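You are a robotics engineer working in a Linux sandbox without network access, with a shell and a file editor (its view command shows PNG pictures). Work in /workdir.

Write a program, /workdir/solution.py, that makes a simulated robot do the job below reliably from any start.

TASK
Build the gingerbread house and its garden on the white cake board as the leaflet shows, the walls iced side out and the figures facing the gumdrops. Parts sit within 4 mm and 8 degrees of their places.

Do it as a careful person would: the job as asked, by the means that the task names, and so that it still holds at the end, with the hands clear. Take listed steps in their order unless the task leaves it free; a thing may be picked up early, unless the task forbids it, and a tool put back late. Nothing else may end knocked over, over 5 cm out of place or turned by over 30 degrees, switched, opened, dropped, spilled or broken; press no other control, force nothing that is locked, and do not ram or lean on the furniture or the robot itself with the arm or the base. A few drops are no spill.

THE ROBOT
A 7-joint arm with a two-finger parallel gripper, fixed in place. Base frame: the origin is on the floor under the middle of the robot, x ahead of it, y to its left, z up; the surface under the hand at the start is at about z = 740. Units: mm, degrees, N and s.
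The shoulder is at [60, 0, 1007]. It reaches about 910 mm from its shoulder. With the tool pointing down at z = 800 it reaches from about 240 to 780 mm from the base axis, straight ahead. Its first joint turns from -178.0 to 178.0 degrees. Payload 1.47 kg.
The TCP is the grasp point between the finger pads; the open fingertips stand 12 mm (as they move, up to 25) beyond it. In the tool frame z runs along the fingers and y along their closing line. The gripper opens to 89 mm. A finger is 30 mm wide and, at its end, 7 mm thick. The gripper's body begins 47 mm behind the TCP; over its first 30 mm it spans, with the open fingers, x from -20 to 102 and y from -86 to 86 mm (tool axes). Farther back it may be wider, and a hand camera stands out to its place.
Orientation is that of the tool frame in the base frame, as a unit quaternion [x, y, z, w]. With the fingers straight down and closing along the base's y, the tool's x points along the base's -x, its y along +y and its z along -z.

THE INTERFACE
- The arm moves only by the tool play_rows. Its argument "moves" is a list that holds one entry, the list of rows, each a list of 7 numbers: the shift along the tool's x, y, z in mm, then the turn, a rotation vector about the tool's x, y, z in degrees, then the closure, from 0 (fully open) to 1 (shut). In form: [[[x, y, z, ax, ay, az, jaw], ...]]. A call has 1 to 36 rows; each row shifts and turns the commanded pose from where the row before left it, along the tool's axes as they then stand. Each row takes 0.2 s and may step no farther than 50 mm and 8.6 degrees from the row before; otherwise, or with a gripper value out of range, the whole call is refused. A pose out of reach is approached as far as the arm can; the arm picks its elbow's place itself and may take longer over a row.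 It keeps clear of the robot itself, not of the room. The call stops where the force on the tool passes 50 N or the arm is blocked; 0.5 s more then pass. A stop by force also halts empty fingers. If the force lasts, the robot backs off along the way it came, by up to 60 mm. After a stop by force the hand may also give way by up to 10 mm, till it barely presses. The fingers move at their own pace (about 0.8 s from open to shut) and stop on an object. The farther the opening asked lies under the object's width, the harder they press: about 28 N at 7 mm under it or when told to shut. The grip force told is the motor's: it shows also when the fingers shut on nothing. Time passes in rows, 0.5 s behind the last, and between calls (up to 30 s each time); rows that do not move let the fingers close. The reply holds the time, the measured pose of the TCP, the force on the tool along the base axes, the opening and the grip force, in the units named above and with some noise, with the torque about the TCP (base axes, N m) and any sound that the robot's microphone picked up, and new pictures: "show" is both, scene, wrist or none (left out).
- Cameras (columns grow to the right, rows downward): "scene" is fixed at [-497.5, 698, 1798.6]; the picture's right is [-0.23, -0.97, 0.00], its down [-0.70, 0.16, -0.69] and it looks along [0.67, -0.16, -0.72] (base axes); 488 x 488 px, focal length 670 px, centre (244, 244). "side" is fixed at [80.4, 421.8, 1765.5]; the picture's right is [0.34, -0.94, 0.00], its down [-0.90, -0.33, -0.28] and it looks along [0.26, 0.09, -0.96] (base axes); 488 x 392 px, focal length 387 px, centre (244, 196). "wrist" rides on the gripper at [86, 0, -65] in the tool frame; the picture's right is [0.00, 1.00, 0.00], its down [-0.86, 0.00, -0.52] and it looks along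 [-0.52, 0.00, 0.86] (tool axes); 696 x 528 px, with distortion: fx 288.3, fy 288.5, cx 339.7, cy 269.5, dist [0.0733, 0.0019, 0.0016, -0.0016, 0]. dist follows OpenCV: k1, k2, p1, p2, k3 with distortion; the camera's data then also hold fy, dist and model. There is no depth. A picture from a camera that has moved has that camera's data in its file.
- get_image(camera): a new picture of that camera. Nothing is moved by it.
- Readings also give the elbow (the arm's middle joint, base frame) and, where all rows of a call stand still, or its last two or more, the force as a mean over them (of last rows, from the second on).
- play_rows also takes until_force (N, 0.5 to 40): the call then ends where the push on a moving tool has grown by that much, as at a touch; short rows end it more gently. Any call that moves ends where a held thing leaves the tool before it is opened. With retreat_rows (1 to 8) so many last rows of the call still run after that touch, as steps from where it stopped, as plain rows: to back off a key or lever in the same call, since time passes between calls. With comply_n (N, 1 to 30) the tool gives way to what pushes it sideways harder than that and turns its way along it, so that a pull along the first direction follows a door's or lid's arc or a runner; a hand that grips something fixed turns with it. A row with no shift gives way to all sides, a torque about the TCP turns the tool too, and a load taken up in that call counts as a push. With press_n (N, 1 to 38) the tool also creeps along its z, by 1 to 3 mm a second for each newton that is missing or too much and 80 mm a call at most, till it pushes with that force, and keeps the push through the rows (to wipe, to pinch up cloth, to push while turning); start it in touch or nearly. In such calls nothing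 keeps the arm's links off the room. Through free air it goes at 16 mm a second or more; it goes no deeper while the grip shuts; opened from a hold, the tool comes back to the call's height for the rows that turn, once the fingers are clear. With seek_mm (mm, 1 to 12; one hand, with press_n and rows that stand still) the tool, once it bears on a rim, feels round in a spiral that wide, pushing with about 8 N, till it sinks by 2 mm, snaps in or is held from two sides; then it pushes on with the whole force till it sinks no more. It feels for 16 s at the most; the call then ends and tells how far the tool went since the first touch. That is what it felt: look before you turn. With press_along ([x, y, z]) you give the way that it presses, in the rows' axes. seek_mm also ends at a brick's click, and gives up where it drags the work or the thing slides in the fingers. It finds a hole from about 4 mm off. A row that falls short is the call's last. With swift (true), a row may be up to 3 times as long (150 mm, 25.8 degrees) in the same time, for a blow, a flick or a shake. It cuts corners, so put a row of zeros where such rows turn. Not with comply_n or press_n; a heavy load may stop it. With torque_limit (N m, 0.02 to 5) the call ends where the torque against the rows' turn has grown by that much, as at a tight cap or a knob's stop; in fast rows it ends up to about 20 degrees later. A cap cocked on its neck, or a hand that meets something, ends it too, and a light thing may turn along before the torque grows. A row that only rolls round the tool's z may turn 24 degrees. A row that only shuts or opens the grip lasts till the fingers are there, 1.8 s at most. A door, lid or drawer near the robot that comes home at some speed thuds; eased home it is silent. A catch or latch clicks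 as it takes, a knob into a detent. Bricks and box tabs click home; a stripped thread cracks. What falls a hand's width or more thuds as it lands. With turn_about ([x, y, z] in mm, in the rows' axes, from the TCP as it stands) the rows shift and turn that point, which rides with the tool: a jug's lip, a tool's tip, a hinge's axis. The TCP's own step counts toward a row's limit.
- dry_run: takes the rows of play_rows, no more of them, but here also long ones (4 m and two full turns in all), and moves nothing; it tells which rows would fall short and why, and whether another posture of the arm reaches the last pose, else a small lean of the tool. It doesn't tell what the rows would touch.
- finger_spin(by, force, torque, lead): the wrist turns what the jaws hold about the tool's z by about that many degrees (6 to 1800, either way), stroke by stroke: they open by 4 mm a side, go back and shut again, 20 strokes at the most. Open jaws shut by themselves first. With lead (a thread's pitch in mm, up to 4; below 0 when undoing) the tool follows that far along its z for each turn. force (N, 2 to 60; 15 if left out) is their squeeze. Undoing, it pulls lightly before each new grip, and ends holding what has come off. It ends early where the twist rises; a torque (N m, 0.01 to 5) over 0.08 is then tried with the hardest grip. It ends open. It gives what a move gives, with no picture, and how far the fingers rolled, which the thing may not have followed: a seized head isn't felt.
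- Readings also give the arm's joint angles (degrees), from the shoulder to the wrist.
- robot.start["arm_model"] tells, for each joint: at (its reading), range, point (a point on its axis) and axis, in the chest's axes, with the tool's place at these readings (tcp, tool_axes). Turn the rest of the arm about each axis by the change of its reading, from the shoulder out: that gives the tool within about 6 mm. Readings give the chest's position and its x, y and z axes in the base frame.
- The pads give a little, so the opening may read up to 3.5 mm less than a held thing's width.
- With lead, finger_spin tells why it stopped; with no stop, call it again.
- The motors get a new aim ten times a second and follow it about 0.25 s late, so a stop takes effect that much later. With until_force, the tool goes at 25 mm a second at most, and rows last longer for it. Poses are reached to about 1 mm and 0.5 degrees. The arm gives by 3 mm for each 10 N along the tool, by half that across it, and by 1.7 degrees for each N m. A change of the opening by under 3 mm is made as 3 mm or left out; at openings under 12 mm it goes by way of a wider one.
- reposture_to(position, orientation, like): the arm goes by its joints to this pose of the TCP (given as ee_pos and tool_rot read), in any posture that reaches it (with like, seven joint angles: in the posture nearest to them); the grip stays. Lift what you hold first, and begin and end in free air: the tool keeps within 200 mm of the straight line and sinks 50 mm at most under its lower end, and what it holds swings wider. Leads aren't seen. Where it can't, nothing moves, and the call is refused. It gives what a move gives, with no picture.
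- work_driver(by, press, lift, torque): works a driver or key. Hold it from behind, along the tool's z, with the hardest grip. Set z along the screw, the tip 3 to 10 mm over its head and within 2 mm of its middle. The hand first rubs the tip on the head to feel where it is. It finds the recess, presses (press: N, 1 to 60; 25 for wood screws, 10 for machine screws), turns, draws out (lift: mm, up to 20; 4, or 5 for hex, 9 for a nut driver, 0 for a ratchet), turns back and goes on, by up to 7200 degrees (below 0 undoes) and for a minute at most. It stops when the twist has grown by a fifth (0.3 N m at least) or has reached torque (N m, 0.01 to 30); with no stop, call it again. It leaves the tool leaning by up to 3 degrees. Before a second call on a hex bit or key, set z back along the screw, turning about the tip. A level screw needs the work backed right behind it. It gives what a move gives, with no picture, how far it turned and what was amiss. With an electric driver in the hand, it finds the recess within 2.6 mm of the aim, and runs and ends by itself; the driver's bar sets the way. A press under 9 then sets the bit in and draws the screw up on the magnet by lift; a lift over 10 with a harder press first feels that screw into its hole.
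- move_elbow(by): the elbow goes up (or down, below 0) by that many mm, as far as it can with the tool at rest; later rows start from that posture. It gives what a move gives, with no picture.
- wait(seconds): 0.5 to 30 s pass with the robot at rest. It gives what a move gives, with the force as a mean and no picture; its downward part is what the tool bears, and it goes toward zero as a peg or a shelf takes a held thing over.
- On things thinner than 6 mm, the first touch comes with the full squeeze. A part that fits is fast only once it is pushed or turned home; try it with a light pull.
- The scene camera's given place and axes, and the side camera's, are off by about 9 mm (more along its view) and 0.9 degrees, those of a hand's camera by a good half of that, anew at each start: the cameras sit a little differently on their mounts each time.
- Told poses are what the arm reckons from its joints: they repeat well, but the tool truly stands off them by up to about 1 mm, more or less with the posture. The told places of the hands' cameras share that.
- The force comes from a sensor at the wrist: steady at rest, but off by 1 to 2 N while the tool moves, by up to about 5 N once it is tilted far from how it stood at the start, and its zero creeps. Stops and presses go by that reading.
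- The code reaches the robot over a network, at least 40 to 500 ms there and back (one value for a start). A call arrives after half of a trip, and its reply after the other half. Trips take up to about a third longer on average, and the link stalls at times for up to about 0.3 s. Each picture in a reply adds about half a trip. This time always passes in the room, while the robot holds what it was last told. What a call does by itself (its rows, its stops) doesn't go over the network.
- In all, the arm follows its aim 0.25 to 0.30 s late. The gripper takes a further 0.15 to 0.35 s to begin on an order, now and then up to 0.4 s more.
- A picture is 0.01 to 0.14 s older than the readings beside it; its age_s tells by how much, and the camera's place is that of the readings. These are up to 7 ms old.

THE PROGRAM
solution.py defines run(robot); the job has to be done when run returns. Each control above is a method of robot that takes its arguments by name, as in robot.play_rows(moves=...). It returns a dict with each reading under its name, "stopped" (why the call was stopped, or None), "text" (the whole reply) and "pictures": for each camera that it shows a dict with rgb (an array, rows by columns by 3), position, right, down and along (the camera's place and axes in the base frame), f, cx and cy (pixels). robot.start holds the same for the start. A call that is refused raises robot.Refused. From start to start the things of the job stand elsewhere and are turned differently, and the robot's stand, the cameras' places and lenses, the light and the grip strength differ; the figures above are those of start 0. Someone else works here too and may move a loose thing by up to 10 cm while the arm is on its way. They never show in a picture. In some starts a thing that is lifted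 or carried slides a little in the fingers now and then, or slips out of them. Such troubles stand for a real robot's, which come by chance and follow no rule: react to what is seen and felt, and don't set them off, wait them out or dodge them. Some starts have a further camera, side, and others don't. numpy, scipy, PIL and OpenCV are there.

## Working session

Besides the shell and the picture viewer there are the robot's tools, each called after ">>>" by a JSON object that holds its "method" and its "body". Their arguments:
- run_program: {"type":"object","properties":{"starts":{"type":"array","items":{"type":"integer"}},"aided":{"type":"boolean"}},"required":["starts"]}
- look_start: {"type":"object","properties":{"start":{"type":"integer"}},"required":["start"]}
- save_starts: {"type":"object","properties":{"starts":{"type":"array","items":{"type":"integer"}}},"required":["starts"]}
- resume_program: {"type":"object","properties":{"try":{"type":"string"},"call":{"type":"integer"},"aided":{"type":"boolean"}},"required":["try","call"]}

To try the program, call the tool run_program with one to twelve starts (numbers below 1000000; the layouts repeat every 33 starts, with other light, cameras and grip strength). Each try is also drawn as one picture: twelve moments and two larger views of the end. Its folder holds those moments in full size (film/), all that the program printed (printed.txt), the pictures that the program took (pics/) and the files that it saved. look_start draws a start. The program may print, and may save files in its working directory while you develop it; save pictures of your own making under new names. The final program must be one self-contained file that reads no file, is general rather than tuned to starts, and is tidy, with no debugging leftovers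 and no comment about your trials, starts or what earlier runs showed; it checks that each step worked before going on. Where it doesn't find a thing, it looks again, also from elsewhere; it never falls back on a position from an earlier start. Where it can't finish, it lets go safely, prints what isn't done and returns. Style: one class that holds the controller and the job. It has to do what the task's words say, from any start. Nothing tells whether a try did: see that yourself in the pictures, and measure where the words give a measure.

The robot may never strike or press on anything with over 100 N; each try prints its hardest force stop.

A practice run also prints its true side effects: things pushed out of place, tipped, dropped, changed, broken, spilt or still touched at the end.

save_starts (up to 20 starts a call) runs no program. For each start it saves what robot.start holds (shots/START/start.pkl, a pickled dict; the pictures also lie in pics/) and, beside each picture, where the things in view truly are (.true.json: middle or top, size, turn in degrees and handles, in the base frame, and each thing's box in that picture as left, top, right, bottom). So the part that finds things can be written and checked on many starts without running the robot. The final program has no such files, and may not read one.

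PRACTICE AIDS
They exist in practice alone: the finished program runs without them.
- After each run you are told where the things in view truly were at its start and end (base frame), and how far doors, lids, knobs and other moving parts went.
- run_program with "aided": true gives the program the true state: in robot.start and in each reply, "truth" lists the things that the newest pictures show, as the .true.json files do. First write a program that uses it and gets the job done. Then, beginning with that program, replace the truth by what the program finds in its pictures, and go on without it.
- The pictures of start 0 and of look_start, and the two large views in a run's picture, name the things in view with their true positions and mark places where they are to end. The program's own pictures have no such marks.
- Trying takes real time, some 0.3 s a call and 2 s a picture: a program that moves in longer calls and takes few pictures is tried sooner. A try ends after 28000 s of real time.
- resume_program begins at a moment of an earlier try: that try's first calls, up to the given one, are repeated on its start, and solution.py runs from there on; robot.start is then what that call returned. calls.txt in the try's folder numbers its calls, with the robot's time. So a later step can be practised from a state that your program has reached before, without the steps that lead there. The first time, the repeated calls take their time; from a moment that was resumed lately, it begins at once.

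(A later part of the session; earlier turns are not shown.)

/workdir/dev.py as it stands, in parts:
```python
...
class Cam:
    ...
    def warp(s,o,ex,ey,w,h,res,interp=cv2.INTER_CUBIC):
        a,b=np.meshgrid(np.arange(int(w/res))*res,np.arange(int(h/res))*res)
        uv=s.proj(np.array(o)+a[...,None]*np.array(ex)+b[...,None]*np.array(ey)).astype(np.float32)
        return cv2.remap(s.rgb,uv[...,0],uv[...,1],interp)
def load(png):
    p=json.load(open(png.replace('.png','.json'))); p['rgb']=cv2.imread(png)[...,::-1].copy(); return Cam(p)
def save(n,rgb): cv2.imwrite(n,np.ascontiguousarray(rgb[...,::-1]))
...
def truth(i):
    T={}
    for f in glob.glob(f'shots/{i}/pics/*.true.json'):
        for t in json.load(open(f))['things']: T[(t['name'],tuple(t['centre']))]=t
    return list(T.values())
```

View /workdir/start0/pics/000_scene.png

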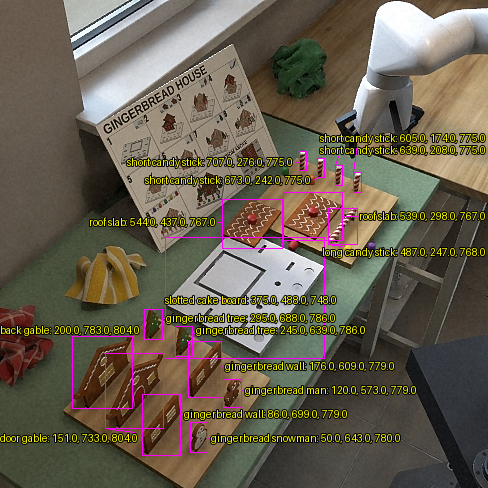

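View /workdir/start0/pics/000_wrist.png

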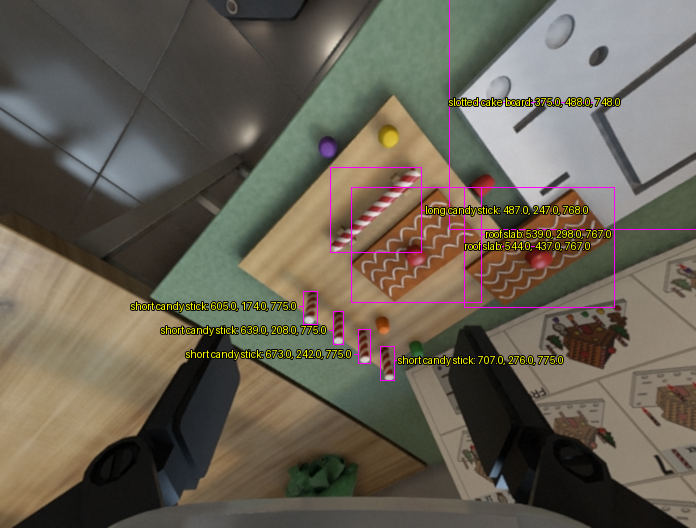

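```bash
cd /workdir; python -c "
from dev import *
ims=[cv2.imread(f'shots/{i}/pics/000_scene.png') for i in range(33)]
import os
print(os.listdir('shots/0/pics'))
ims=[cv2.resize(i,(330,330),interpolation=cv2.INTER_AREA) for i in ims]+[np.zeros((330,330,3),'u1')]*3
cv2.imwrite('v/a.png',np.vstack([np.hstack(ims[r*6:r*6+6]) for r in range(6)]))
ims=[cv2.imread(f'shots/{i}/pics/000_wrist.png') for i in range(33)]
ims=[cv2.resize(i,(348,264),interpolation=cv2.INTER_AREA) for i in ims]+[np.zeros((264,348,3),'u1')]*3
cv2.imwrite('v/b.png',np.vstack([np.hstack(ims[r*6:r*6+6]) for r in range(6)]))
"; ls v runs runs/007_start6 runs/007_start6/pics; cat shots/0/pics/000_wrist.true.json | head -c 2500
```

```text
['000_wrist.true.json', '000_scene.png', '000_side.true.json', '000_wrist.json', '000_scene.json', '000_scene.true.json', '000_wrist.png', '000_side.json', '000_side.png']
runs:
003_start6
004_start6
005_start6
006_start6
007_start6
008_start6
009_start6
010_start1
010_start6
011_start6
012_start6
013_start6

runs/007_start6:
calls.txt
film
film.png
log.pkl
pics
printed.txt
solution.py

runs/007_start6/pics:
000_scene.json
000_scene.png
000_side.json
000_side.png
000_wrist.json
000_wrist.png
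002_wrist.json
002_wrist.png
003_wrist.json
003_wrist.png
005_wrist.json
005_wrist.png
006_wrist.json
006_wrist.png
008_wrist.json
008_wrist.png
010_wrist.json
010_wrist.png
012_wrist.json
012_wrist.png
013_wrist.json
013_wrist.png
016_wrist.json
016_wrist.png
017_wrist.json
017_wrist.png
019_wrist.json
019_wrist.png
021_wrist.json
021_wrist.png
023_wrist.json
023_wrist.png
026_wrist.json
026_wrist.png
027_wrist.json
027_wrist.png
030_wrist.json
030_wrist.png
032_wrist.json
032_wrist.png
034_wrist.json
034_wrist.png
036_wrist.json
036_wrist.png
038_wrist.json
038_wrist.png
039_wrist.json
039_wrist.png
041_wrist.json
041_wrist.png
044_wrist.json
044_wrist.png
046_wrist.json
046_wrist.png

v:
a.png
b.png
scenes0.png
scenes1.png
scenes2.png
{"time_s": 0.0, "things": [{"name": "slotted cake board", "centre": [375.0, 488.0, 748.0], "size": [260.0, 220.0, 16.0], "yaw": -45.0, "tilt": 0, "foot_top_z": [740.0, 756.0], "box": [449, -29, 736, 229]}, {"name": "back gable", "centre": [200.0, 783.0, 804.0], "size": [152.0, 7.0, 116.0], "yaw": -45.0, "tilt": 0, "foot_top_z": [746.0, 862.0]}, {"name": "door gable", "centre": [151.0, 733.0, 804.0], "size": [152.0, 7.0, 116.0], "yaw": -45.0, "tilt": 0, "foot_top_z": [746.0, 862.0]}, {"name": "gingerbread wall", "centre": [86.0, 699.0, 779.0], "size": [91.0, 7.0, 66.0], "yaw": -45.0, "tilt": 0, "foot_top_z": [746.0, 812.0]}, {"name": "gingerbread wall", "centre": [176.0, 609.0, 779.0], "size": [91.0, 7.0, 66.0], "yaw": -45.0, "tilt": 0, "foot_top_z": [746.0, 812.0]}, {"name": "gingerbread tree", "centre": [295.0, 688.0, 786.0], "size": [48.0, 7.0, 80.0], "yaw": -45.0, "tilt": 0, "foot_top_z": [746.0, 826.0]}, {"name": "gingerbread tree", "centre": [245.0, 639.0, 786.0], "size": [48.0, 7.0, 80.0], "yaw": -45.0, "tilt": 0, "foot_top_z": [746.0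, 826.0]}, {"name": "gingerbread man", "centre": [120.0, 573.0, 779.0], "size": [46.0, 7.0, 67.0], "yaw": -45.0, "tilt": 0, "foot_top_z": [746.0, 813.0]}, {"name": "gingerbread snowman", "centre": [50.0, 643.0, 780.0], "size": [40.0, 7.0, 68.0], "yaw": -45.0, "tilt": 0, "foot_top_z": [746.0, 814.0]}, {"name": "roof slab", "centre": [544.0, 437.0, 767.0], "size": [128.0, 82.0, 23.0], "yaw": 138.0, "tilt": 0, "foot_top_z": [756.0, 779.0], "box": [464, 187, 614, 307]}, {"name": "roof slab", "centre": [539.0, 298.0, 767.0], "size": [128.0, 82.0, 23.0], "yaw": -45.0, "tilt": 0, "foot_top_z": [756.0, 779.0], "box": [351, 187, 481, 302]}, {"name": "long candy stick", "centre": [487.0, 247.0, 768.0], "size": [12.0, 12.0, 120.0], "yaw": 45.0, "tilt": 90, "foot_top_z": [761.0, 775.0], "box": [330, 167, 421, 252]}, {"name": "short candy stick", "centre": [707.0, 276.0, 775.0], "size": [12.0, 12.0, 60.0], "yaw": 135.0, "tilt": 0, "foot_top_z": [745.0, 805.0], "box": [380, 346, 394, 380]}, {"name": "short candy stick", "centre": [673.0, 242.0, 775.0], "size": [12.0, 12.0, 60.0], "yaw": 135.0, "tilt": 0, "foot_top_z": [745.0, 805.0], "box": [358, 329, 370, 363]}, {"name": "short candy stick", "centre": [639.0, 208.0, 775.0], "size": [12.0, 12.0, 60.0], "yaw": 135.0, "tilt": 0, "foot_top_z": [745.0, 805.0], "box": [333, 311, 343, 344]}, {"name": "short candy stick", "centre": [605.0, 174.0, 775.0], "size": [12.0, 12.0, 60.0], "yaw": 13
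```

View /workdir/v/a.png

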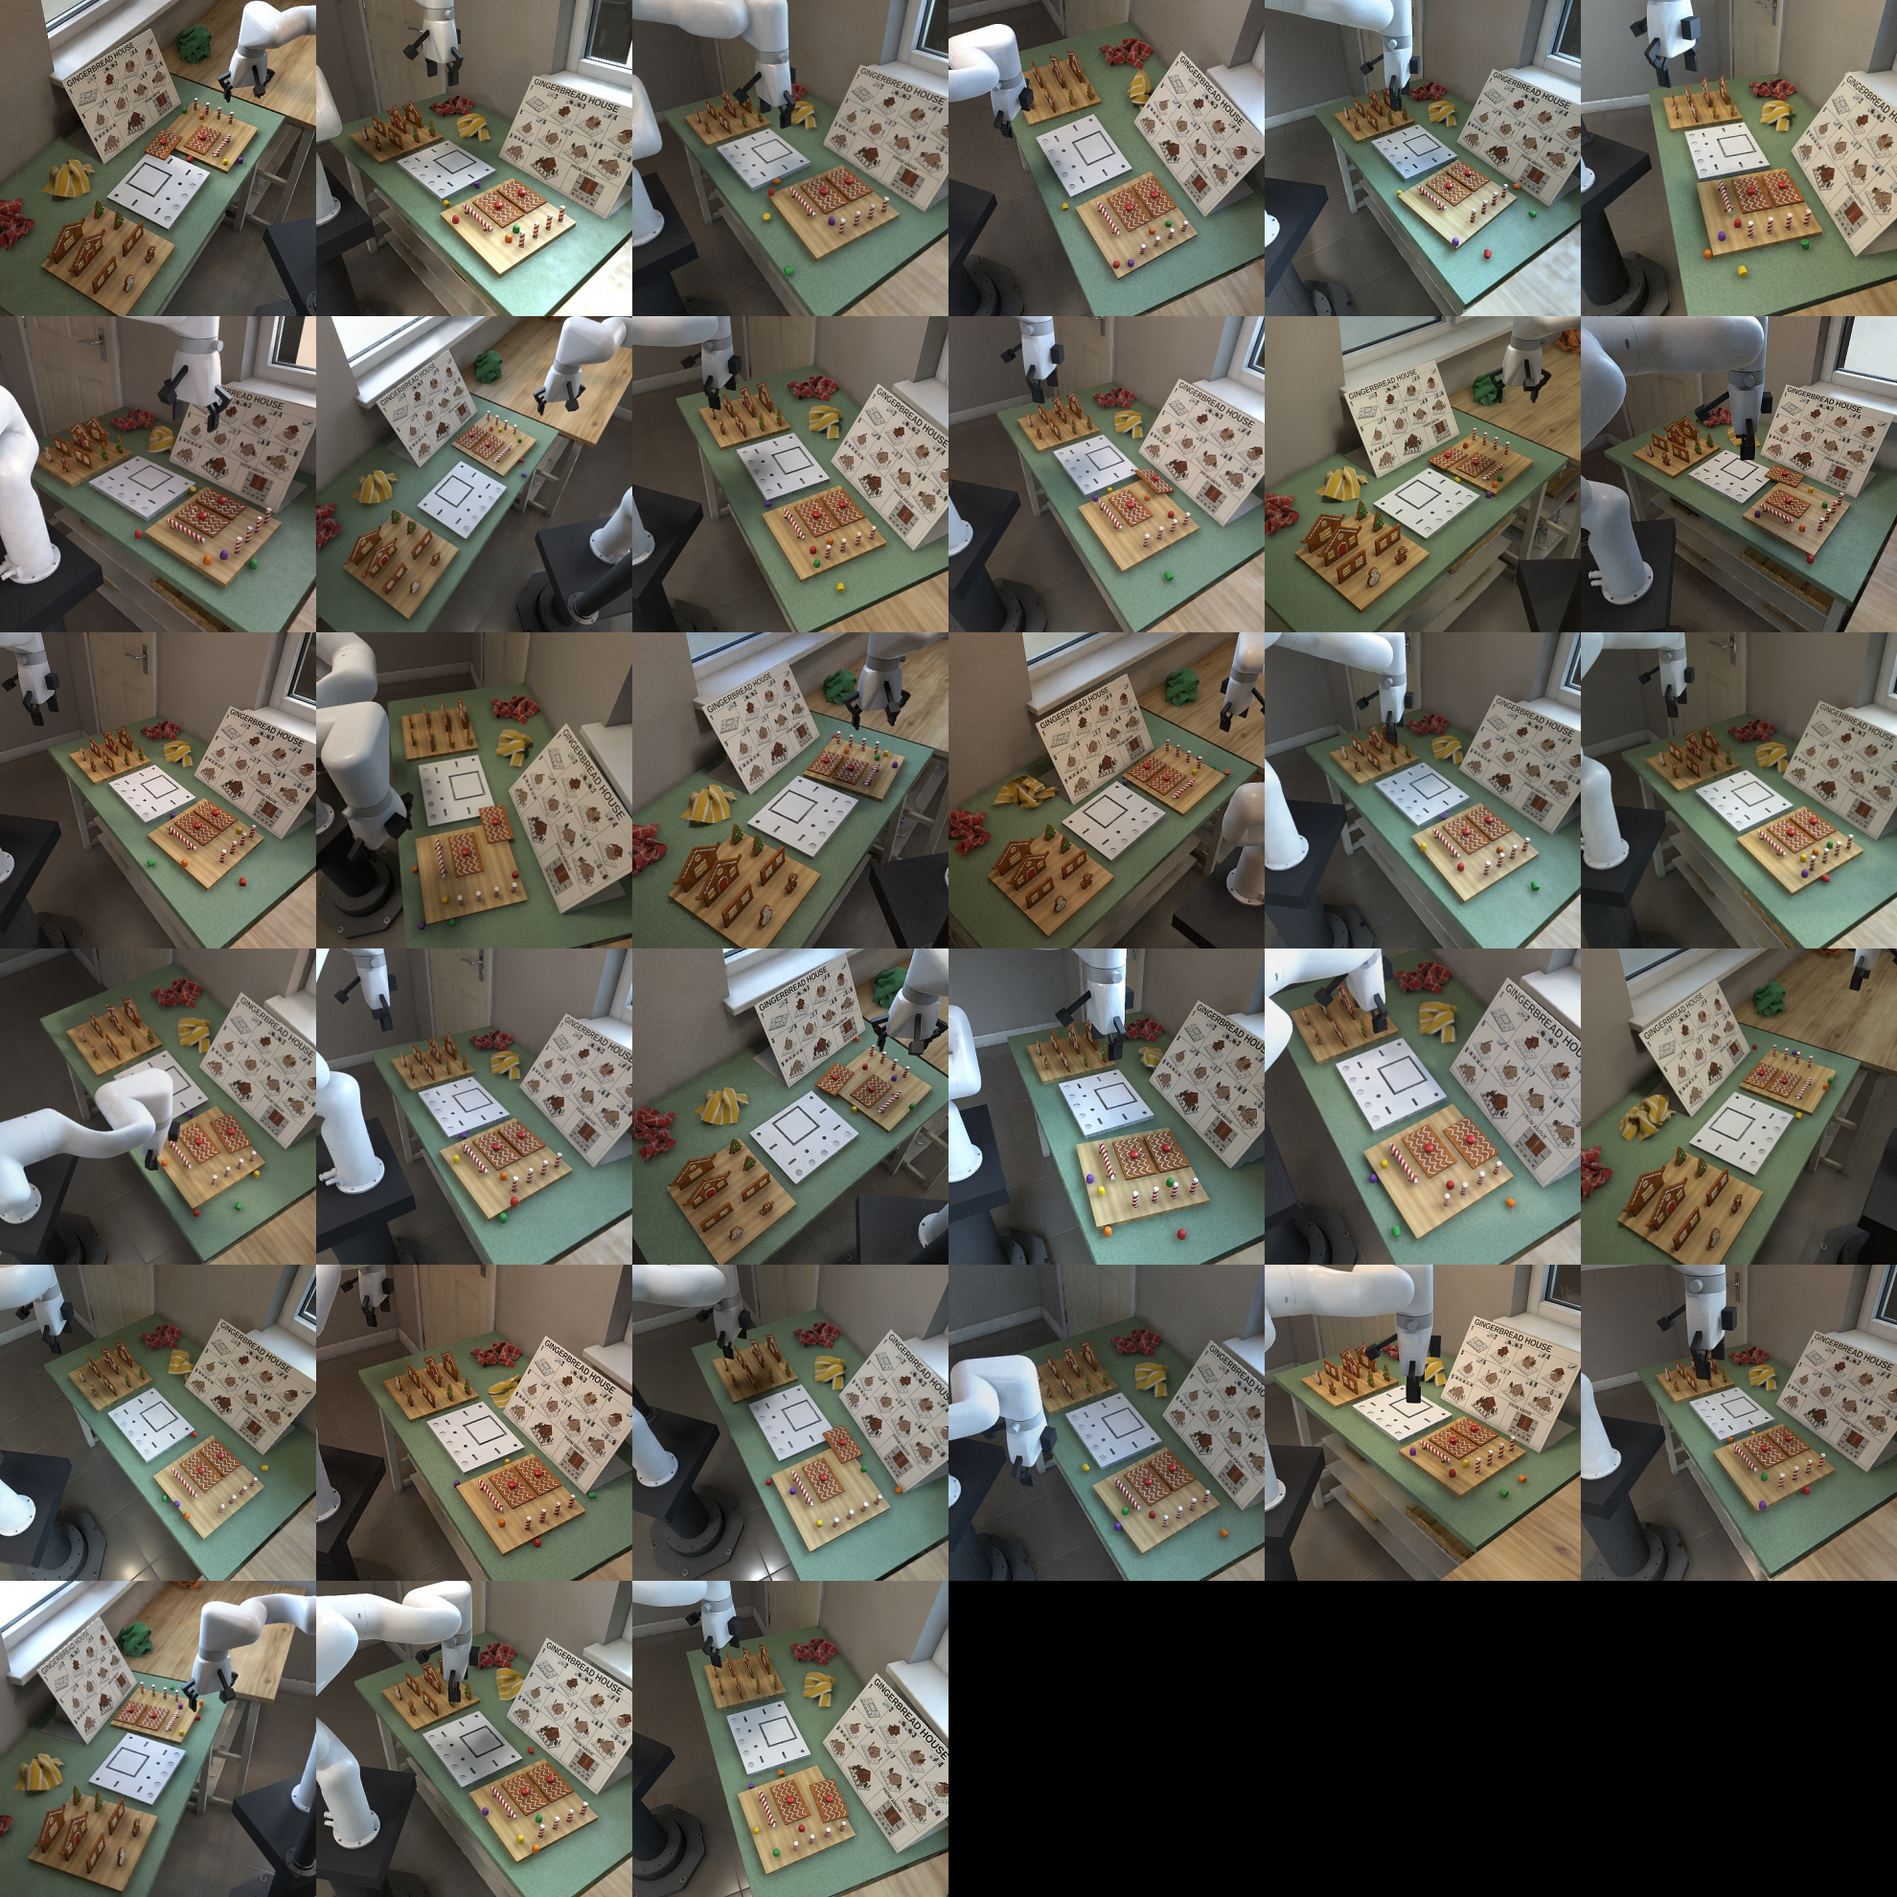

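View /workdir/v/b.png

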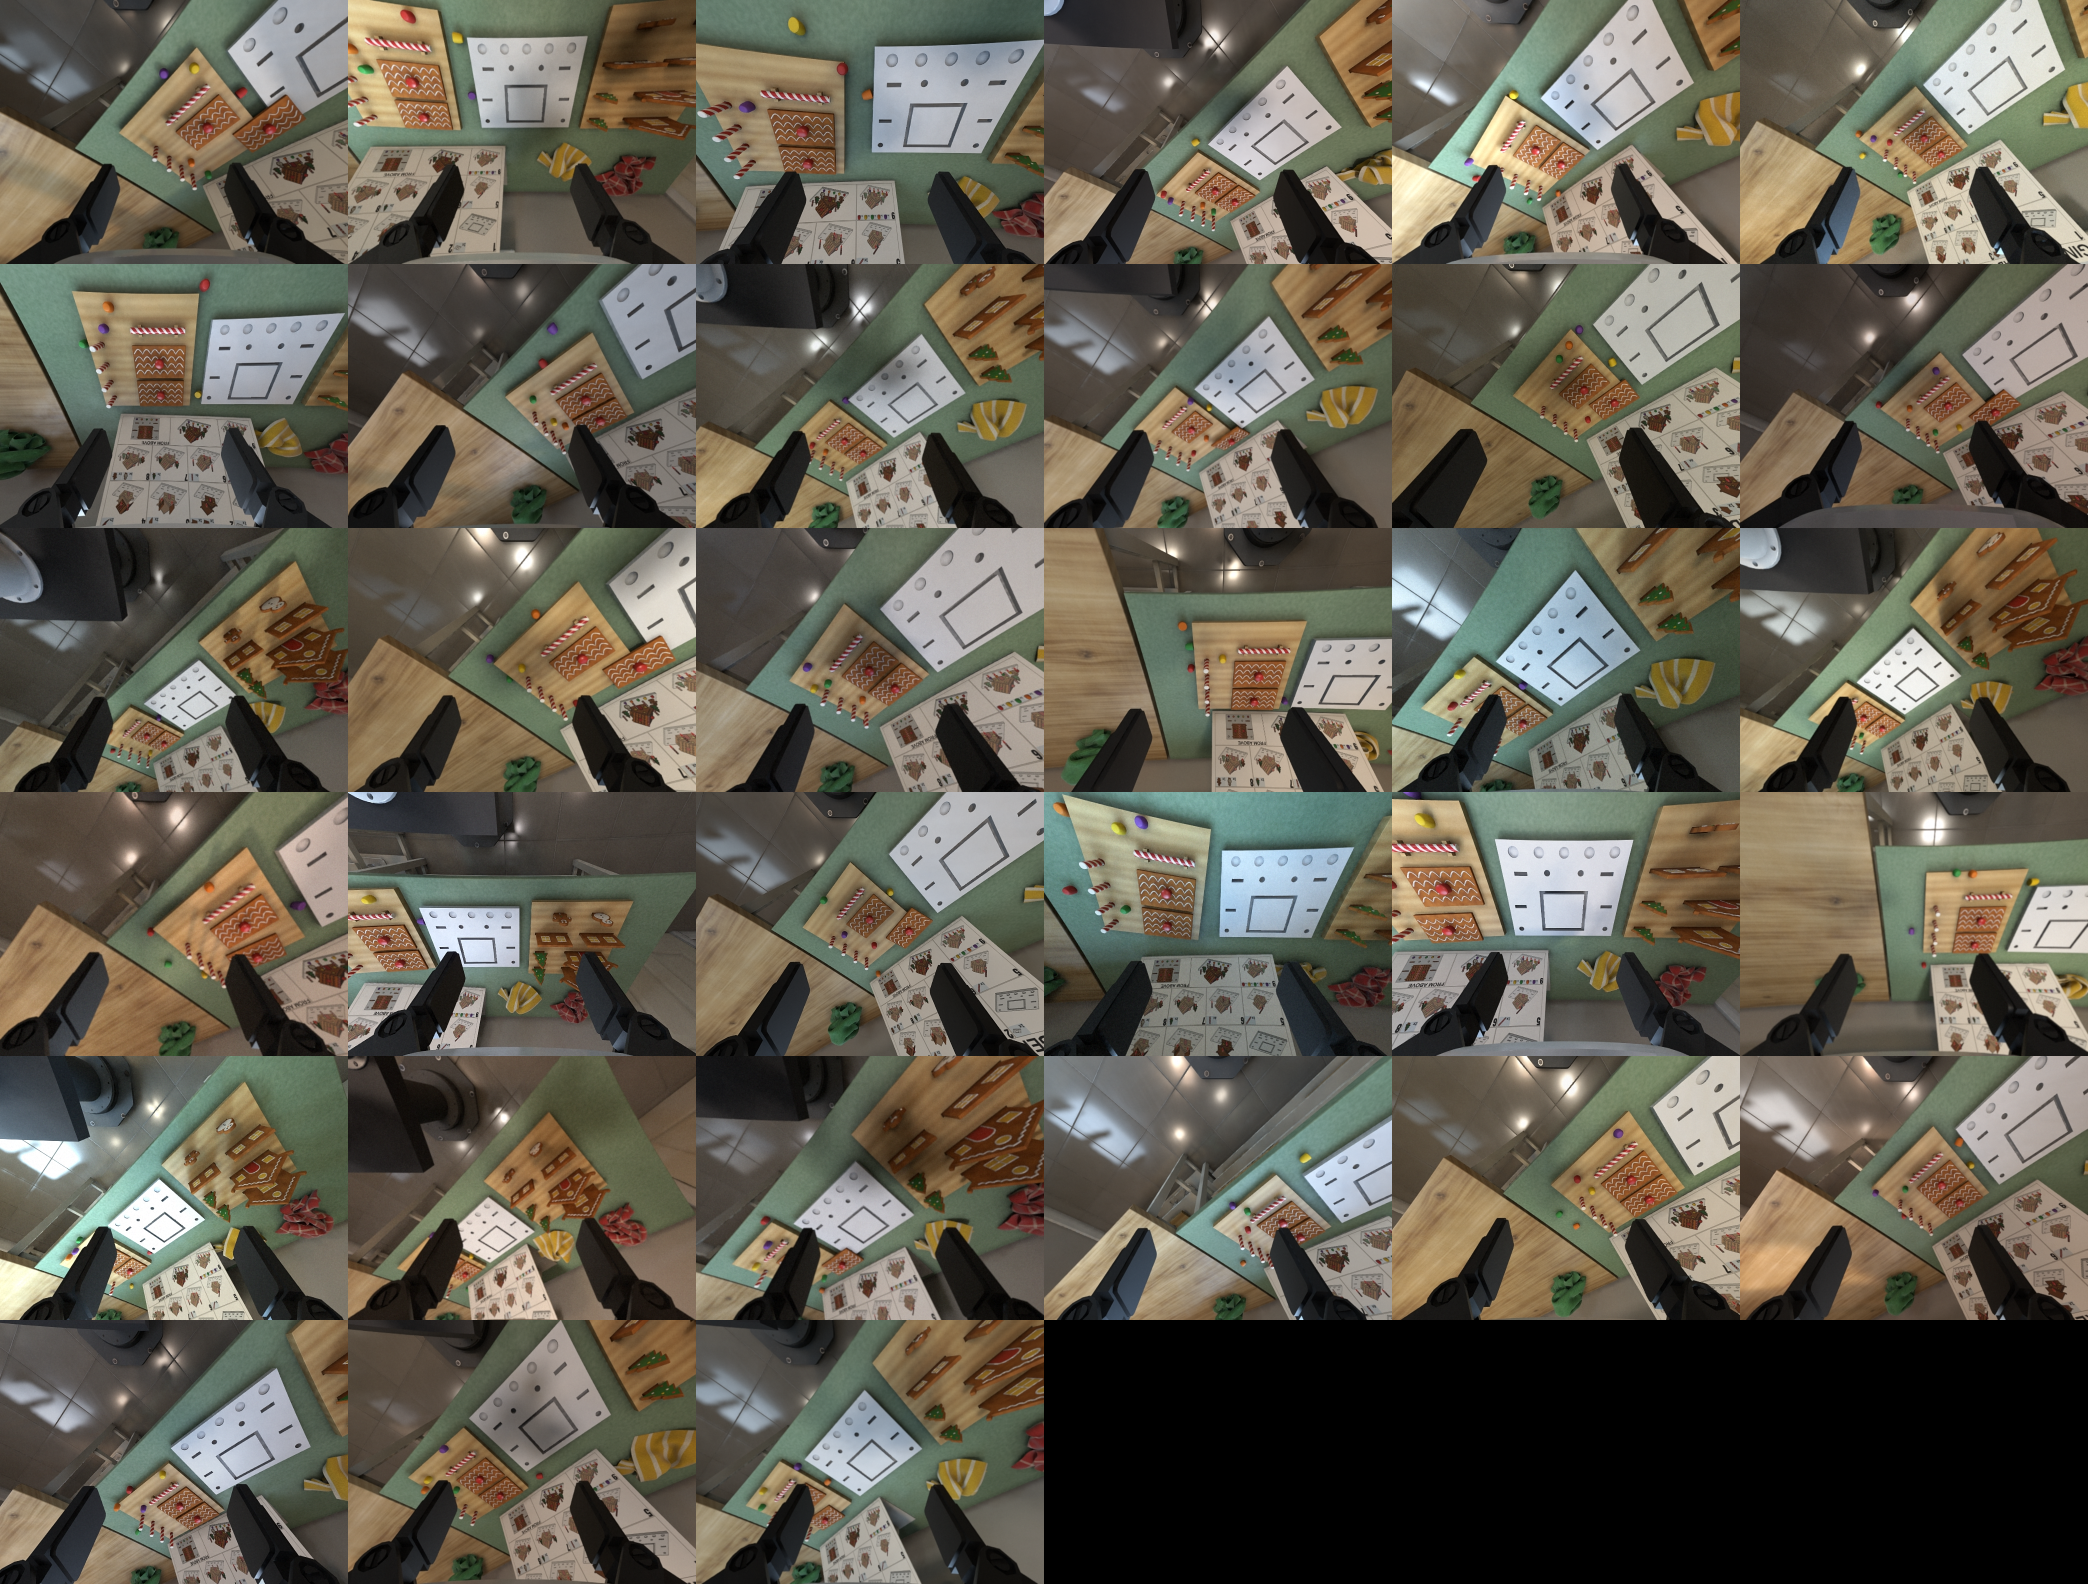

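```bash
cd /workdir; python -c "
from dev import *
log=pickle.load(open('runs/007_start6/log.pkl','rb'))
print([t for t,r in log])
ims=[r['pictures']['wrist']['rgb'] for t,r in log]
sel=[0,3,7,8,9,10,11,12,14,16,18,20]
save('v/a.png',np.vstack([np.hstack([ims[i] for i in sel[r*3:r*3+3]]) for r in range(4)]))
"; ls runs/003_start6/pics runs/004_start6/pics | head -40; cat runs/013_start6/solution.py | tail -60
```

```text
['b', 'b', 'b', 'b', 'b', 'b', 'b', 'b', 'g', 'g', 'g', 'g', 't', 'f', 'f', 's', 's', 's', 's', 'd', 'd', 'd', 'y', 'y']
runs/003_start6/pics:
000_scene.json
000_scene.png
000_side.json
000_side.png
000_wrist.json
000_wrist.png

runs/004_start6/pics:
000_scene.json
000_scene.png
000_side.json
000_side.png
000_wrist.json
000_wrist.png
004_wrist.json
004_wrist.png
009_wrist.json
009_wrist.png
014_wrist.json
014_wrist.png
019_wrist.json
019_wrist.png
023_wrist.json
023_wrist.png
028_wrist.json
028_wrist.png
033_wrist.json
033_wrist.png
039_wrist.json
039_wrist.png
043_wrist.json
043_wrist.png
049_wrist.json
049_wrist.png
055_wrist.json
055_wrist.png
060_wrist.json
060_wrist.png
        R=s.R if R is None else R
        rows=s.rows(p,R,step,turn)+[[0,0,0,0,0,0,s.jaw]]*still
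        while rows:
            a=dict(kw)
            if show and len(rows)<=36: a['show']=show
            s.take(s.r.play_rows(moves=[rows[:36]],**a)); rows=rows[36:]
            if s.rep['stopped']: break
        s.p,s.R=np.array(p,float),R
        s.say('go')
        if s.rep['stopped'] or 'press_n' in kw or 'out of reach' in s.rep['text']: s.sync()
        if 'out of reach' in s.rep['text']: raise RuntimeError('reach')
        return s.rep
    def raw(s,steps,**kw):
        s.take(s.r.play_rows(moves=[[[*map(float,s.R.T@np.array(d[:3])),*map(float,s.R.T@np.array(d[3:] if len(d)>3 else [0,0,0])),s.jaw] for d in steps]],**kw)); s.say('raw'); s.sync()
    def grip(s,gap,show=None):
        s.jaw=float(np.clip(1-gap/88.8,0,1))
        s.take(s.r.play_rows(moves=[[[0,0,0,0,0,0,s.jaw]]],**({'show':show} if show else {}))); s.say('grip')
    def look(s,campos,R,tag=''):
        p=np.array(campos)-R@np.array([86,0,-65.])
        r=s.go(p,R,still=3,show='wrist'); s.keep(tag); return r
    def aim(s,target,psi,tilt,dist,tag=''):
        R=T(psi,31-tilt); al=R@np.array([-0.52,0,0.855]); return s.look(np.array(target)-al*dist,R,tag)
    def keep(s,tag):
        s.log.append((tag,s.rep)); pickle.dump(s.log,open('log.pkl','wb'))
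def run(robot):
    b=B(robot); say=b.say; b.say=lambda t:None
    R=T(-90)
    b.go([450,200,1000],R,gap=24)
    def settle(p,tol=.25):
        for k in range(6):
            e=p-b.mp
            if np.hypot(*e[:2])<tol and abs(e[2])<.6: break
            b.p=b.p-e*.7; b.go(p,still=1)
        return k
    def soft(w,ask,need):
        for k in range(5):
            b.grip(ask)
            if b.rep['grip_force']>need: break
            b.grip(w+12)
        print('grip',k,b.rep['grip_force'])
    def trial(src,dst,z,w,ask,offs,R=R):
        src=np.array([*src,z]); b.go(src+[0,0,70],R,gap=w+14); b.go(src,step=15,still=1); settle(src); soft(w,ask,2.2); e0=b.mp-src
        b.go(src+[0,0,15],step=5); b.go([*src[:2],990]); b.go([*dst,990]); P=np.array([*dst,z])+e0
        b.go(P+[0,0,14]); slip=0
        for dx,dy in offs:
            h=P+[dx,dy,12-slip]; b.go(h,still=1); n=settle(h); m=b.mp-P
            b.go(h-[0,0,7],step=.8,until_force=1.0); m2=b.mp-P
            ok=not b.rep['stopped']
            print((dx,dy),n,'hover',m,'end',m2,'IN' if ok else 'rim',b.rep['wrist_force'],b.rep['grip_force'])
            if not ok:
                slip=10-m2[2]
                if dx==offs[-1][0] or True: last=b.rep['stopped']
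            b.go(b.p+[0,0,(8 if ok else 2)],step=3)
        b.go(P+[0,0,12-slip],still=1); settle(P+[0,0,12-slip]); b.go(P+[0,0,-1-slip],step=1,until_force=1.2); say('final'); b.grip(w+14); b.go(b.p+[0,0,30],step=10);b.go([*dst,990],show='wrist')
    O=[(0,0),(.4,0),(-.4,0),(0,.4),(0,-.4),(.8,0),(-.8,0),(0,.8),(0,-.8),(1.2,0),(-1.2,0),(0,1.2),(0,-1.2)]
    trial((475,362),(450,30),857.,7,6.02,O)
    b.go([475,228,990])
    trial((475,228),(485,133),820.,7,6.02,O,T(90))
    b.go([450,-200,990],T(-90))
    trial((497,-355),(548,-80),808.,12,9.5,O)
```

View /workdir/v/a.png

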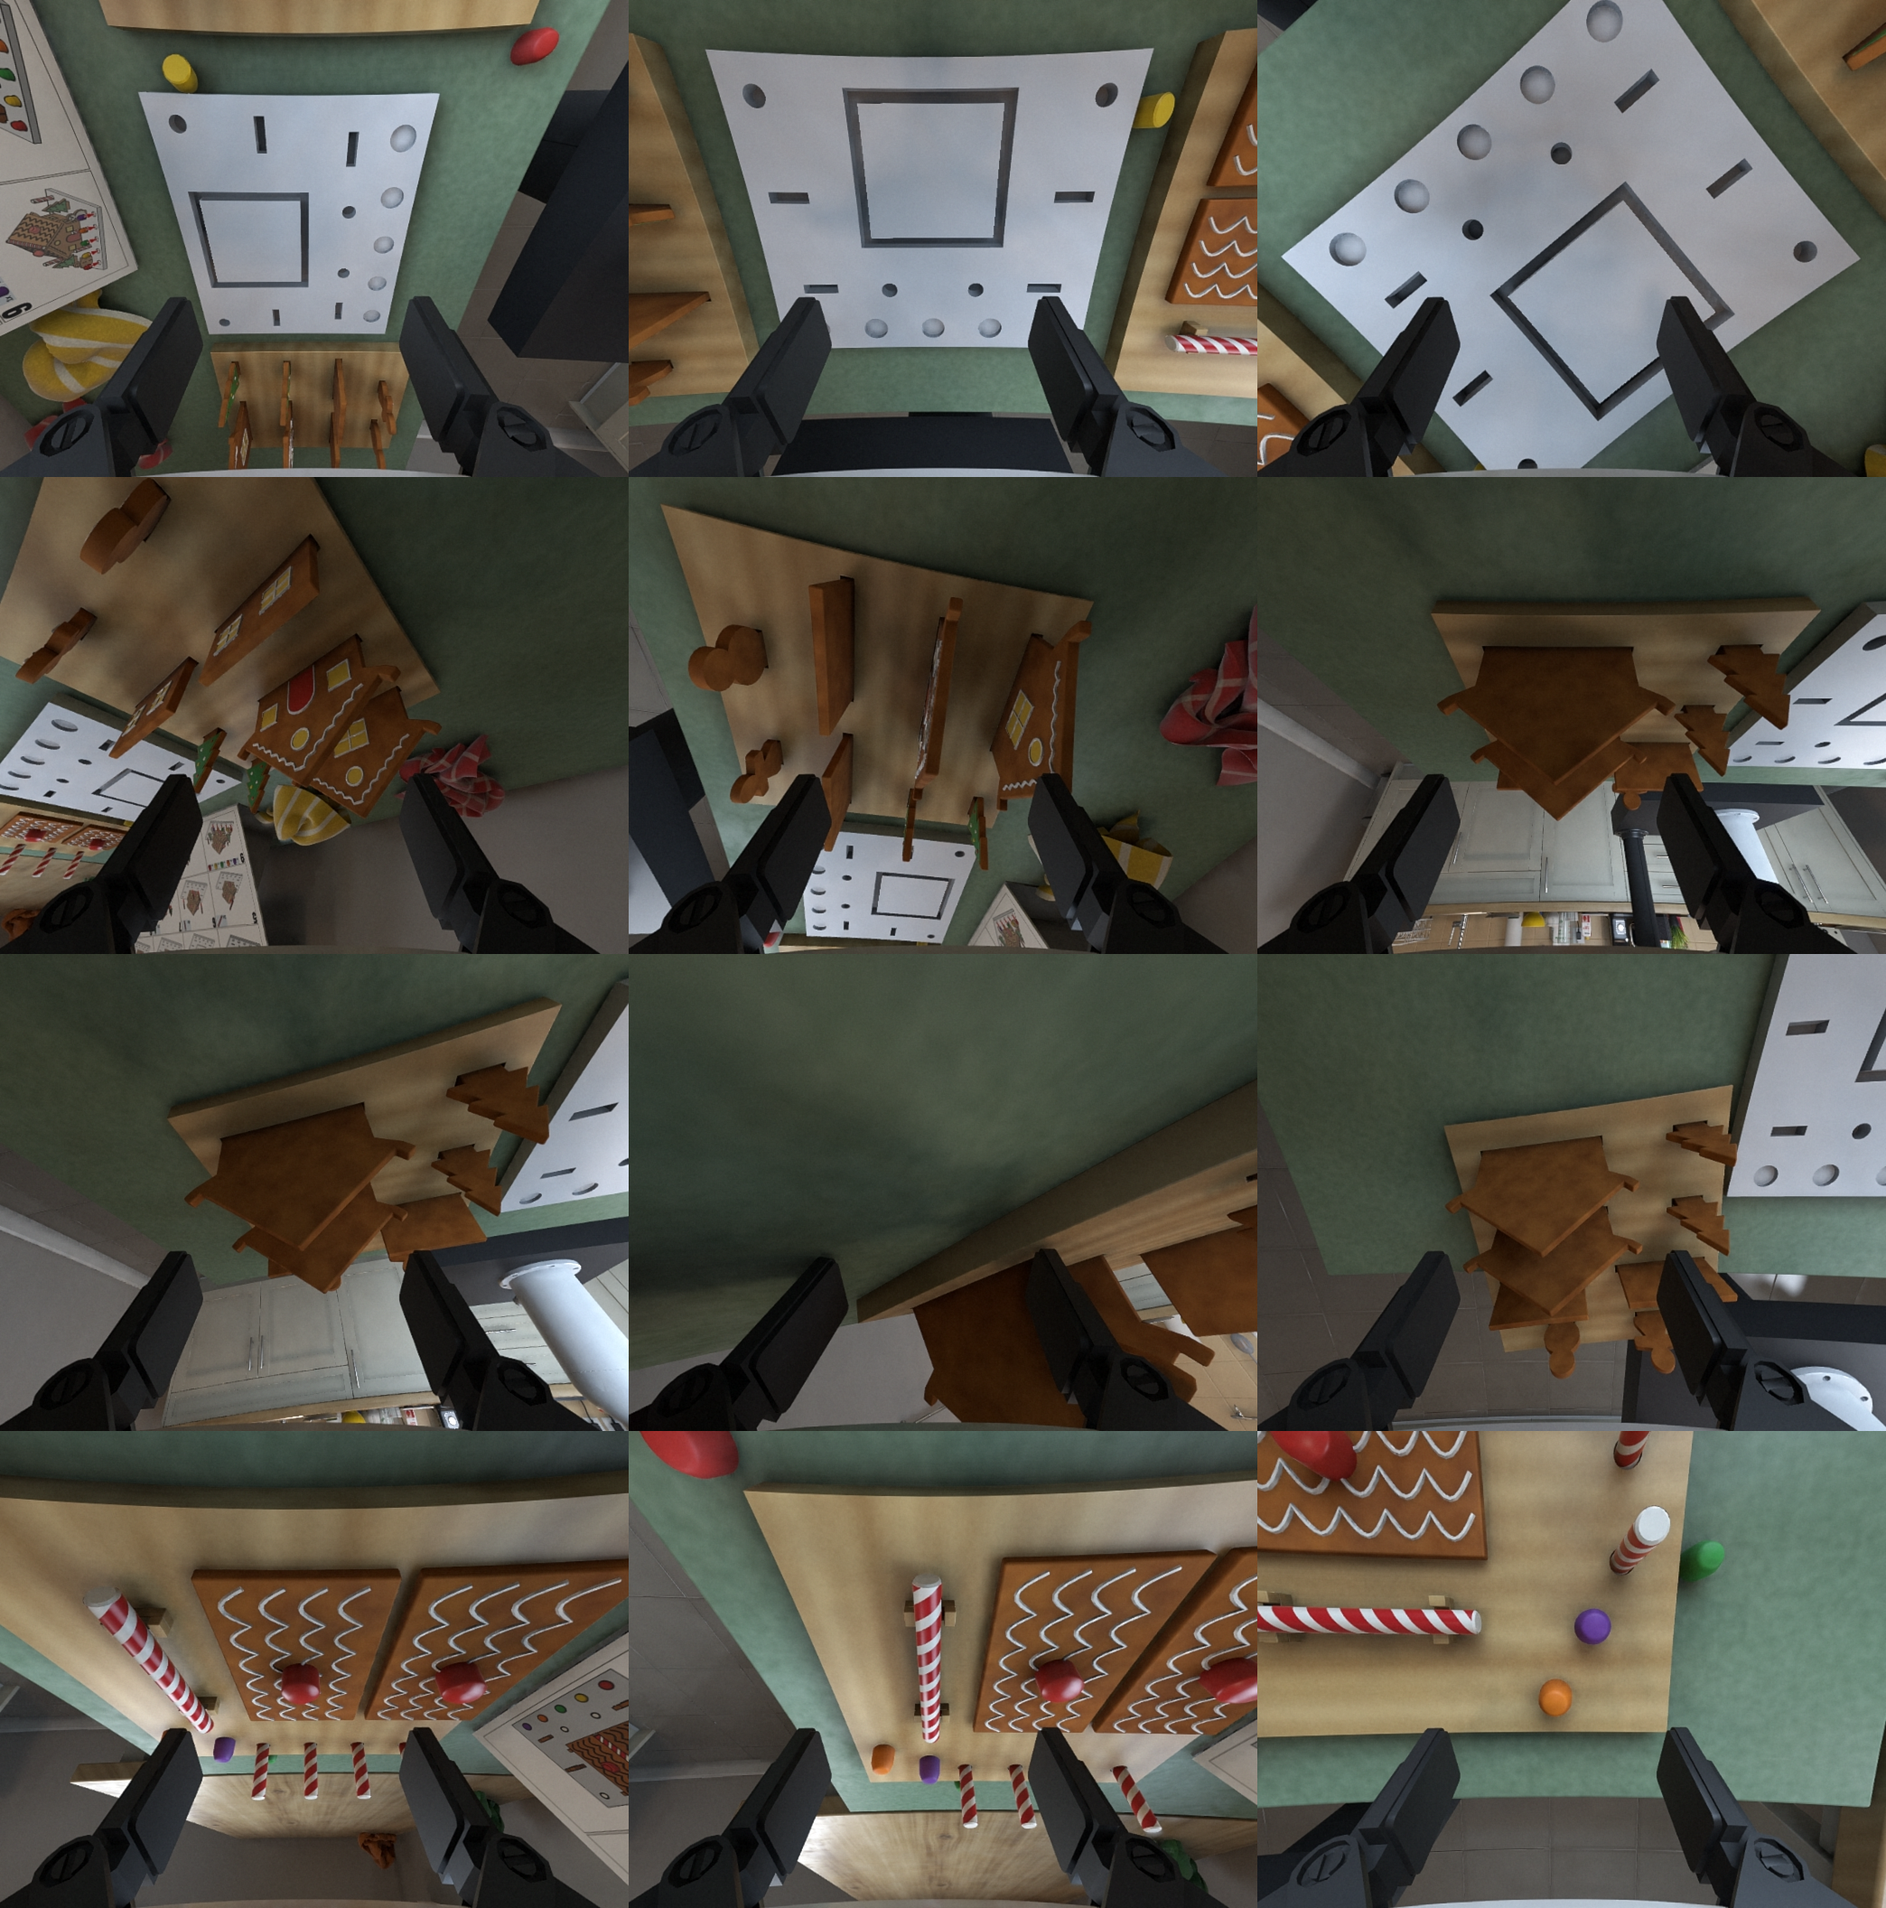

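```bash
cd /workdir; python -c "
from dev import *
s=pickle.load(open('shots/0/start.pkl','rb'))
print(s['arm_model']); print(s.keys()); print({k:v for k,v in s['pictures']['wrist'].items() if k!='rgb'})
print(s['text'][:1500])
Z=set()
for i in range(33):
    s=pickle.load(open(f'shots/{i}/start.pkl','rb')); b=[t for t in truth(i) if 'board' in t['name']][0]
    Z.add((tuple(np.round(s['chest position'])),b['centre'][2]))
print(Z)
# leaflet warps
out=[]
for i in (0,1,2,3,6,13,15,18,21,22,23,28,29,10,14,17):
    b=[t for t in truth(i) if 'board' in t['name']][0]; R=Rot.from_euler('z',b['yaw'],degrees=True).as_matrix(); o=np.array([*b['centre'][:2],740.])
    c=load(f'shots/{i}/pics/000_wrist.png'); up=R@[0,np.sin(.56),np.cos(.56)]
    out.append(c.warp(o+R@[-70,165,0]+up*150,R@[1,0,0],-up,490,170,.55))
save('v/a.png',np.vstack([np.hstack(out[r*2:r*2+2]) for r in range(8)]))
"
```

```text
{'at': [27.24, -2.43, 0.37, 115.51, 0.01, 66.93, -152.38], 'range': [[-175.0, 175.0], [-116.0, 118.0], [-175.0, 175.0], [-3.0, 181.0], [-175.0, 175.0], [-95.0, 178.0], [-175.0, 175.0]], 'point': [[60.0, 0.0, 0.0], [60.0, 0.0, 0.0], [48.9, -5.7, 292.7], [95.4, 18.6, 295.0], [401.6, 178.7, 232.0], [401.6, 178.7, 232.0], [468.9, 213.9, 135.0]], 'axis': [[0.0, 0.0, 1.0], [-0.4578, 0.8891, 0.0], [-0.0377, -0.0194, 0.9991], [-0.4634, 0.8861, -0.0003], [0.8153, 0.4263, -0.392], [-0.4634, 0.8862, -0.0001], [0.0, -0.0001, -1.0]], 'slides': [False, False, False, False, False, False, False], 'tcp': [468.9, 213.9, -14.8], 'tool_axes': [[-1.0, 0.0002, 0.0], [0.0002, 1.0, -0.0001], [0.0, -0.0001, -1.0]]}
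dict_keys(['stopped', 'text', 'time', 'ee_pos', 'tool_rot', 'wrist_force', 'moment', 'finger_gap', 'grip_force', 'joint angles', 'elbow', 'chest position', 'chest axes', 'pictures', 'arm_model'])
{'position': array([ 382.7,  214.1, 1056.8]), 'right': array([0., 1., 0.]), 'down': array([ 0.86, -0.  ,  0.52]), 'along': array([ 0.52, -0.  , -0.86]), 'f': 288.3, 'cx': 339.7, 'cy': 269.5, 'fy': 288.5, 'dist': array([ 0.07,  0.  ,  0.  , -0.  ,  0.  ]), 'model': 'radial', 'age_s': 0.085}
time: 0.0
ee_pos: [468.9, 213.8, 992.2]
tool_rot: [0.0, 1.0, 0.0, 0.0]
wrist_force: [0.0, 0.0, 0.0]
moment: [0.0, 0.0, 0.0]
finger_gap: 88.8
grip_force: 0.1
joint angles: [27.2, -2.4, 0.4, 115.5, 0.0, 66.9, -152.4]
elbow: [95.2, 18.9, 1302.0]
chest position: [0.0, -0.1, 1007.0]
chest axes: [[1.0, 0.0, 0.0], [0.0, 1.0, 0.0], [0.0, 0.0, 1.0]]
{((np.float64(0.0), np.float64(-0.0), np.float64(1007.0)), 748.0)}
```

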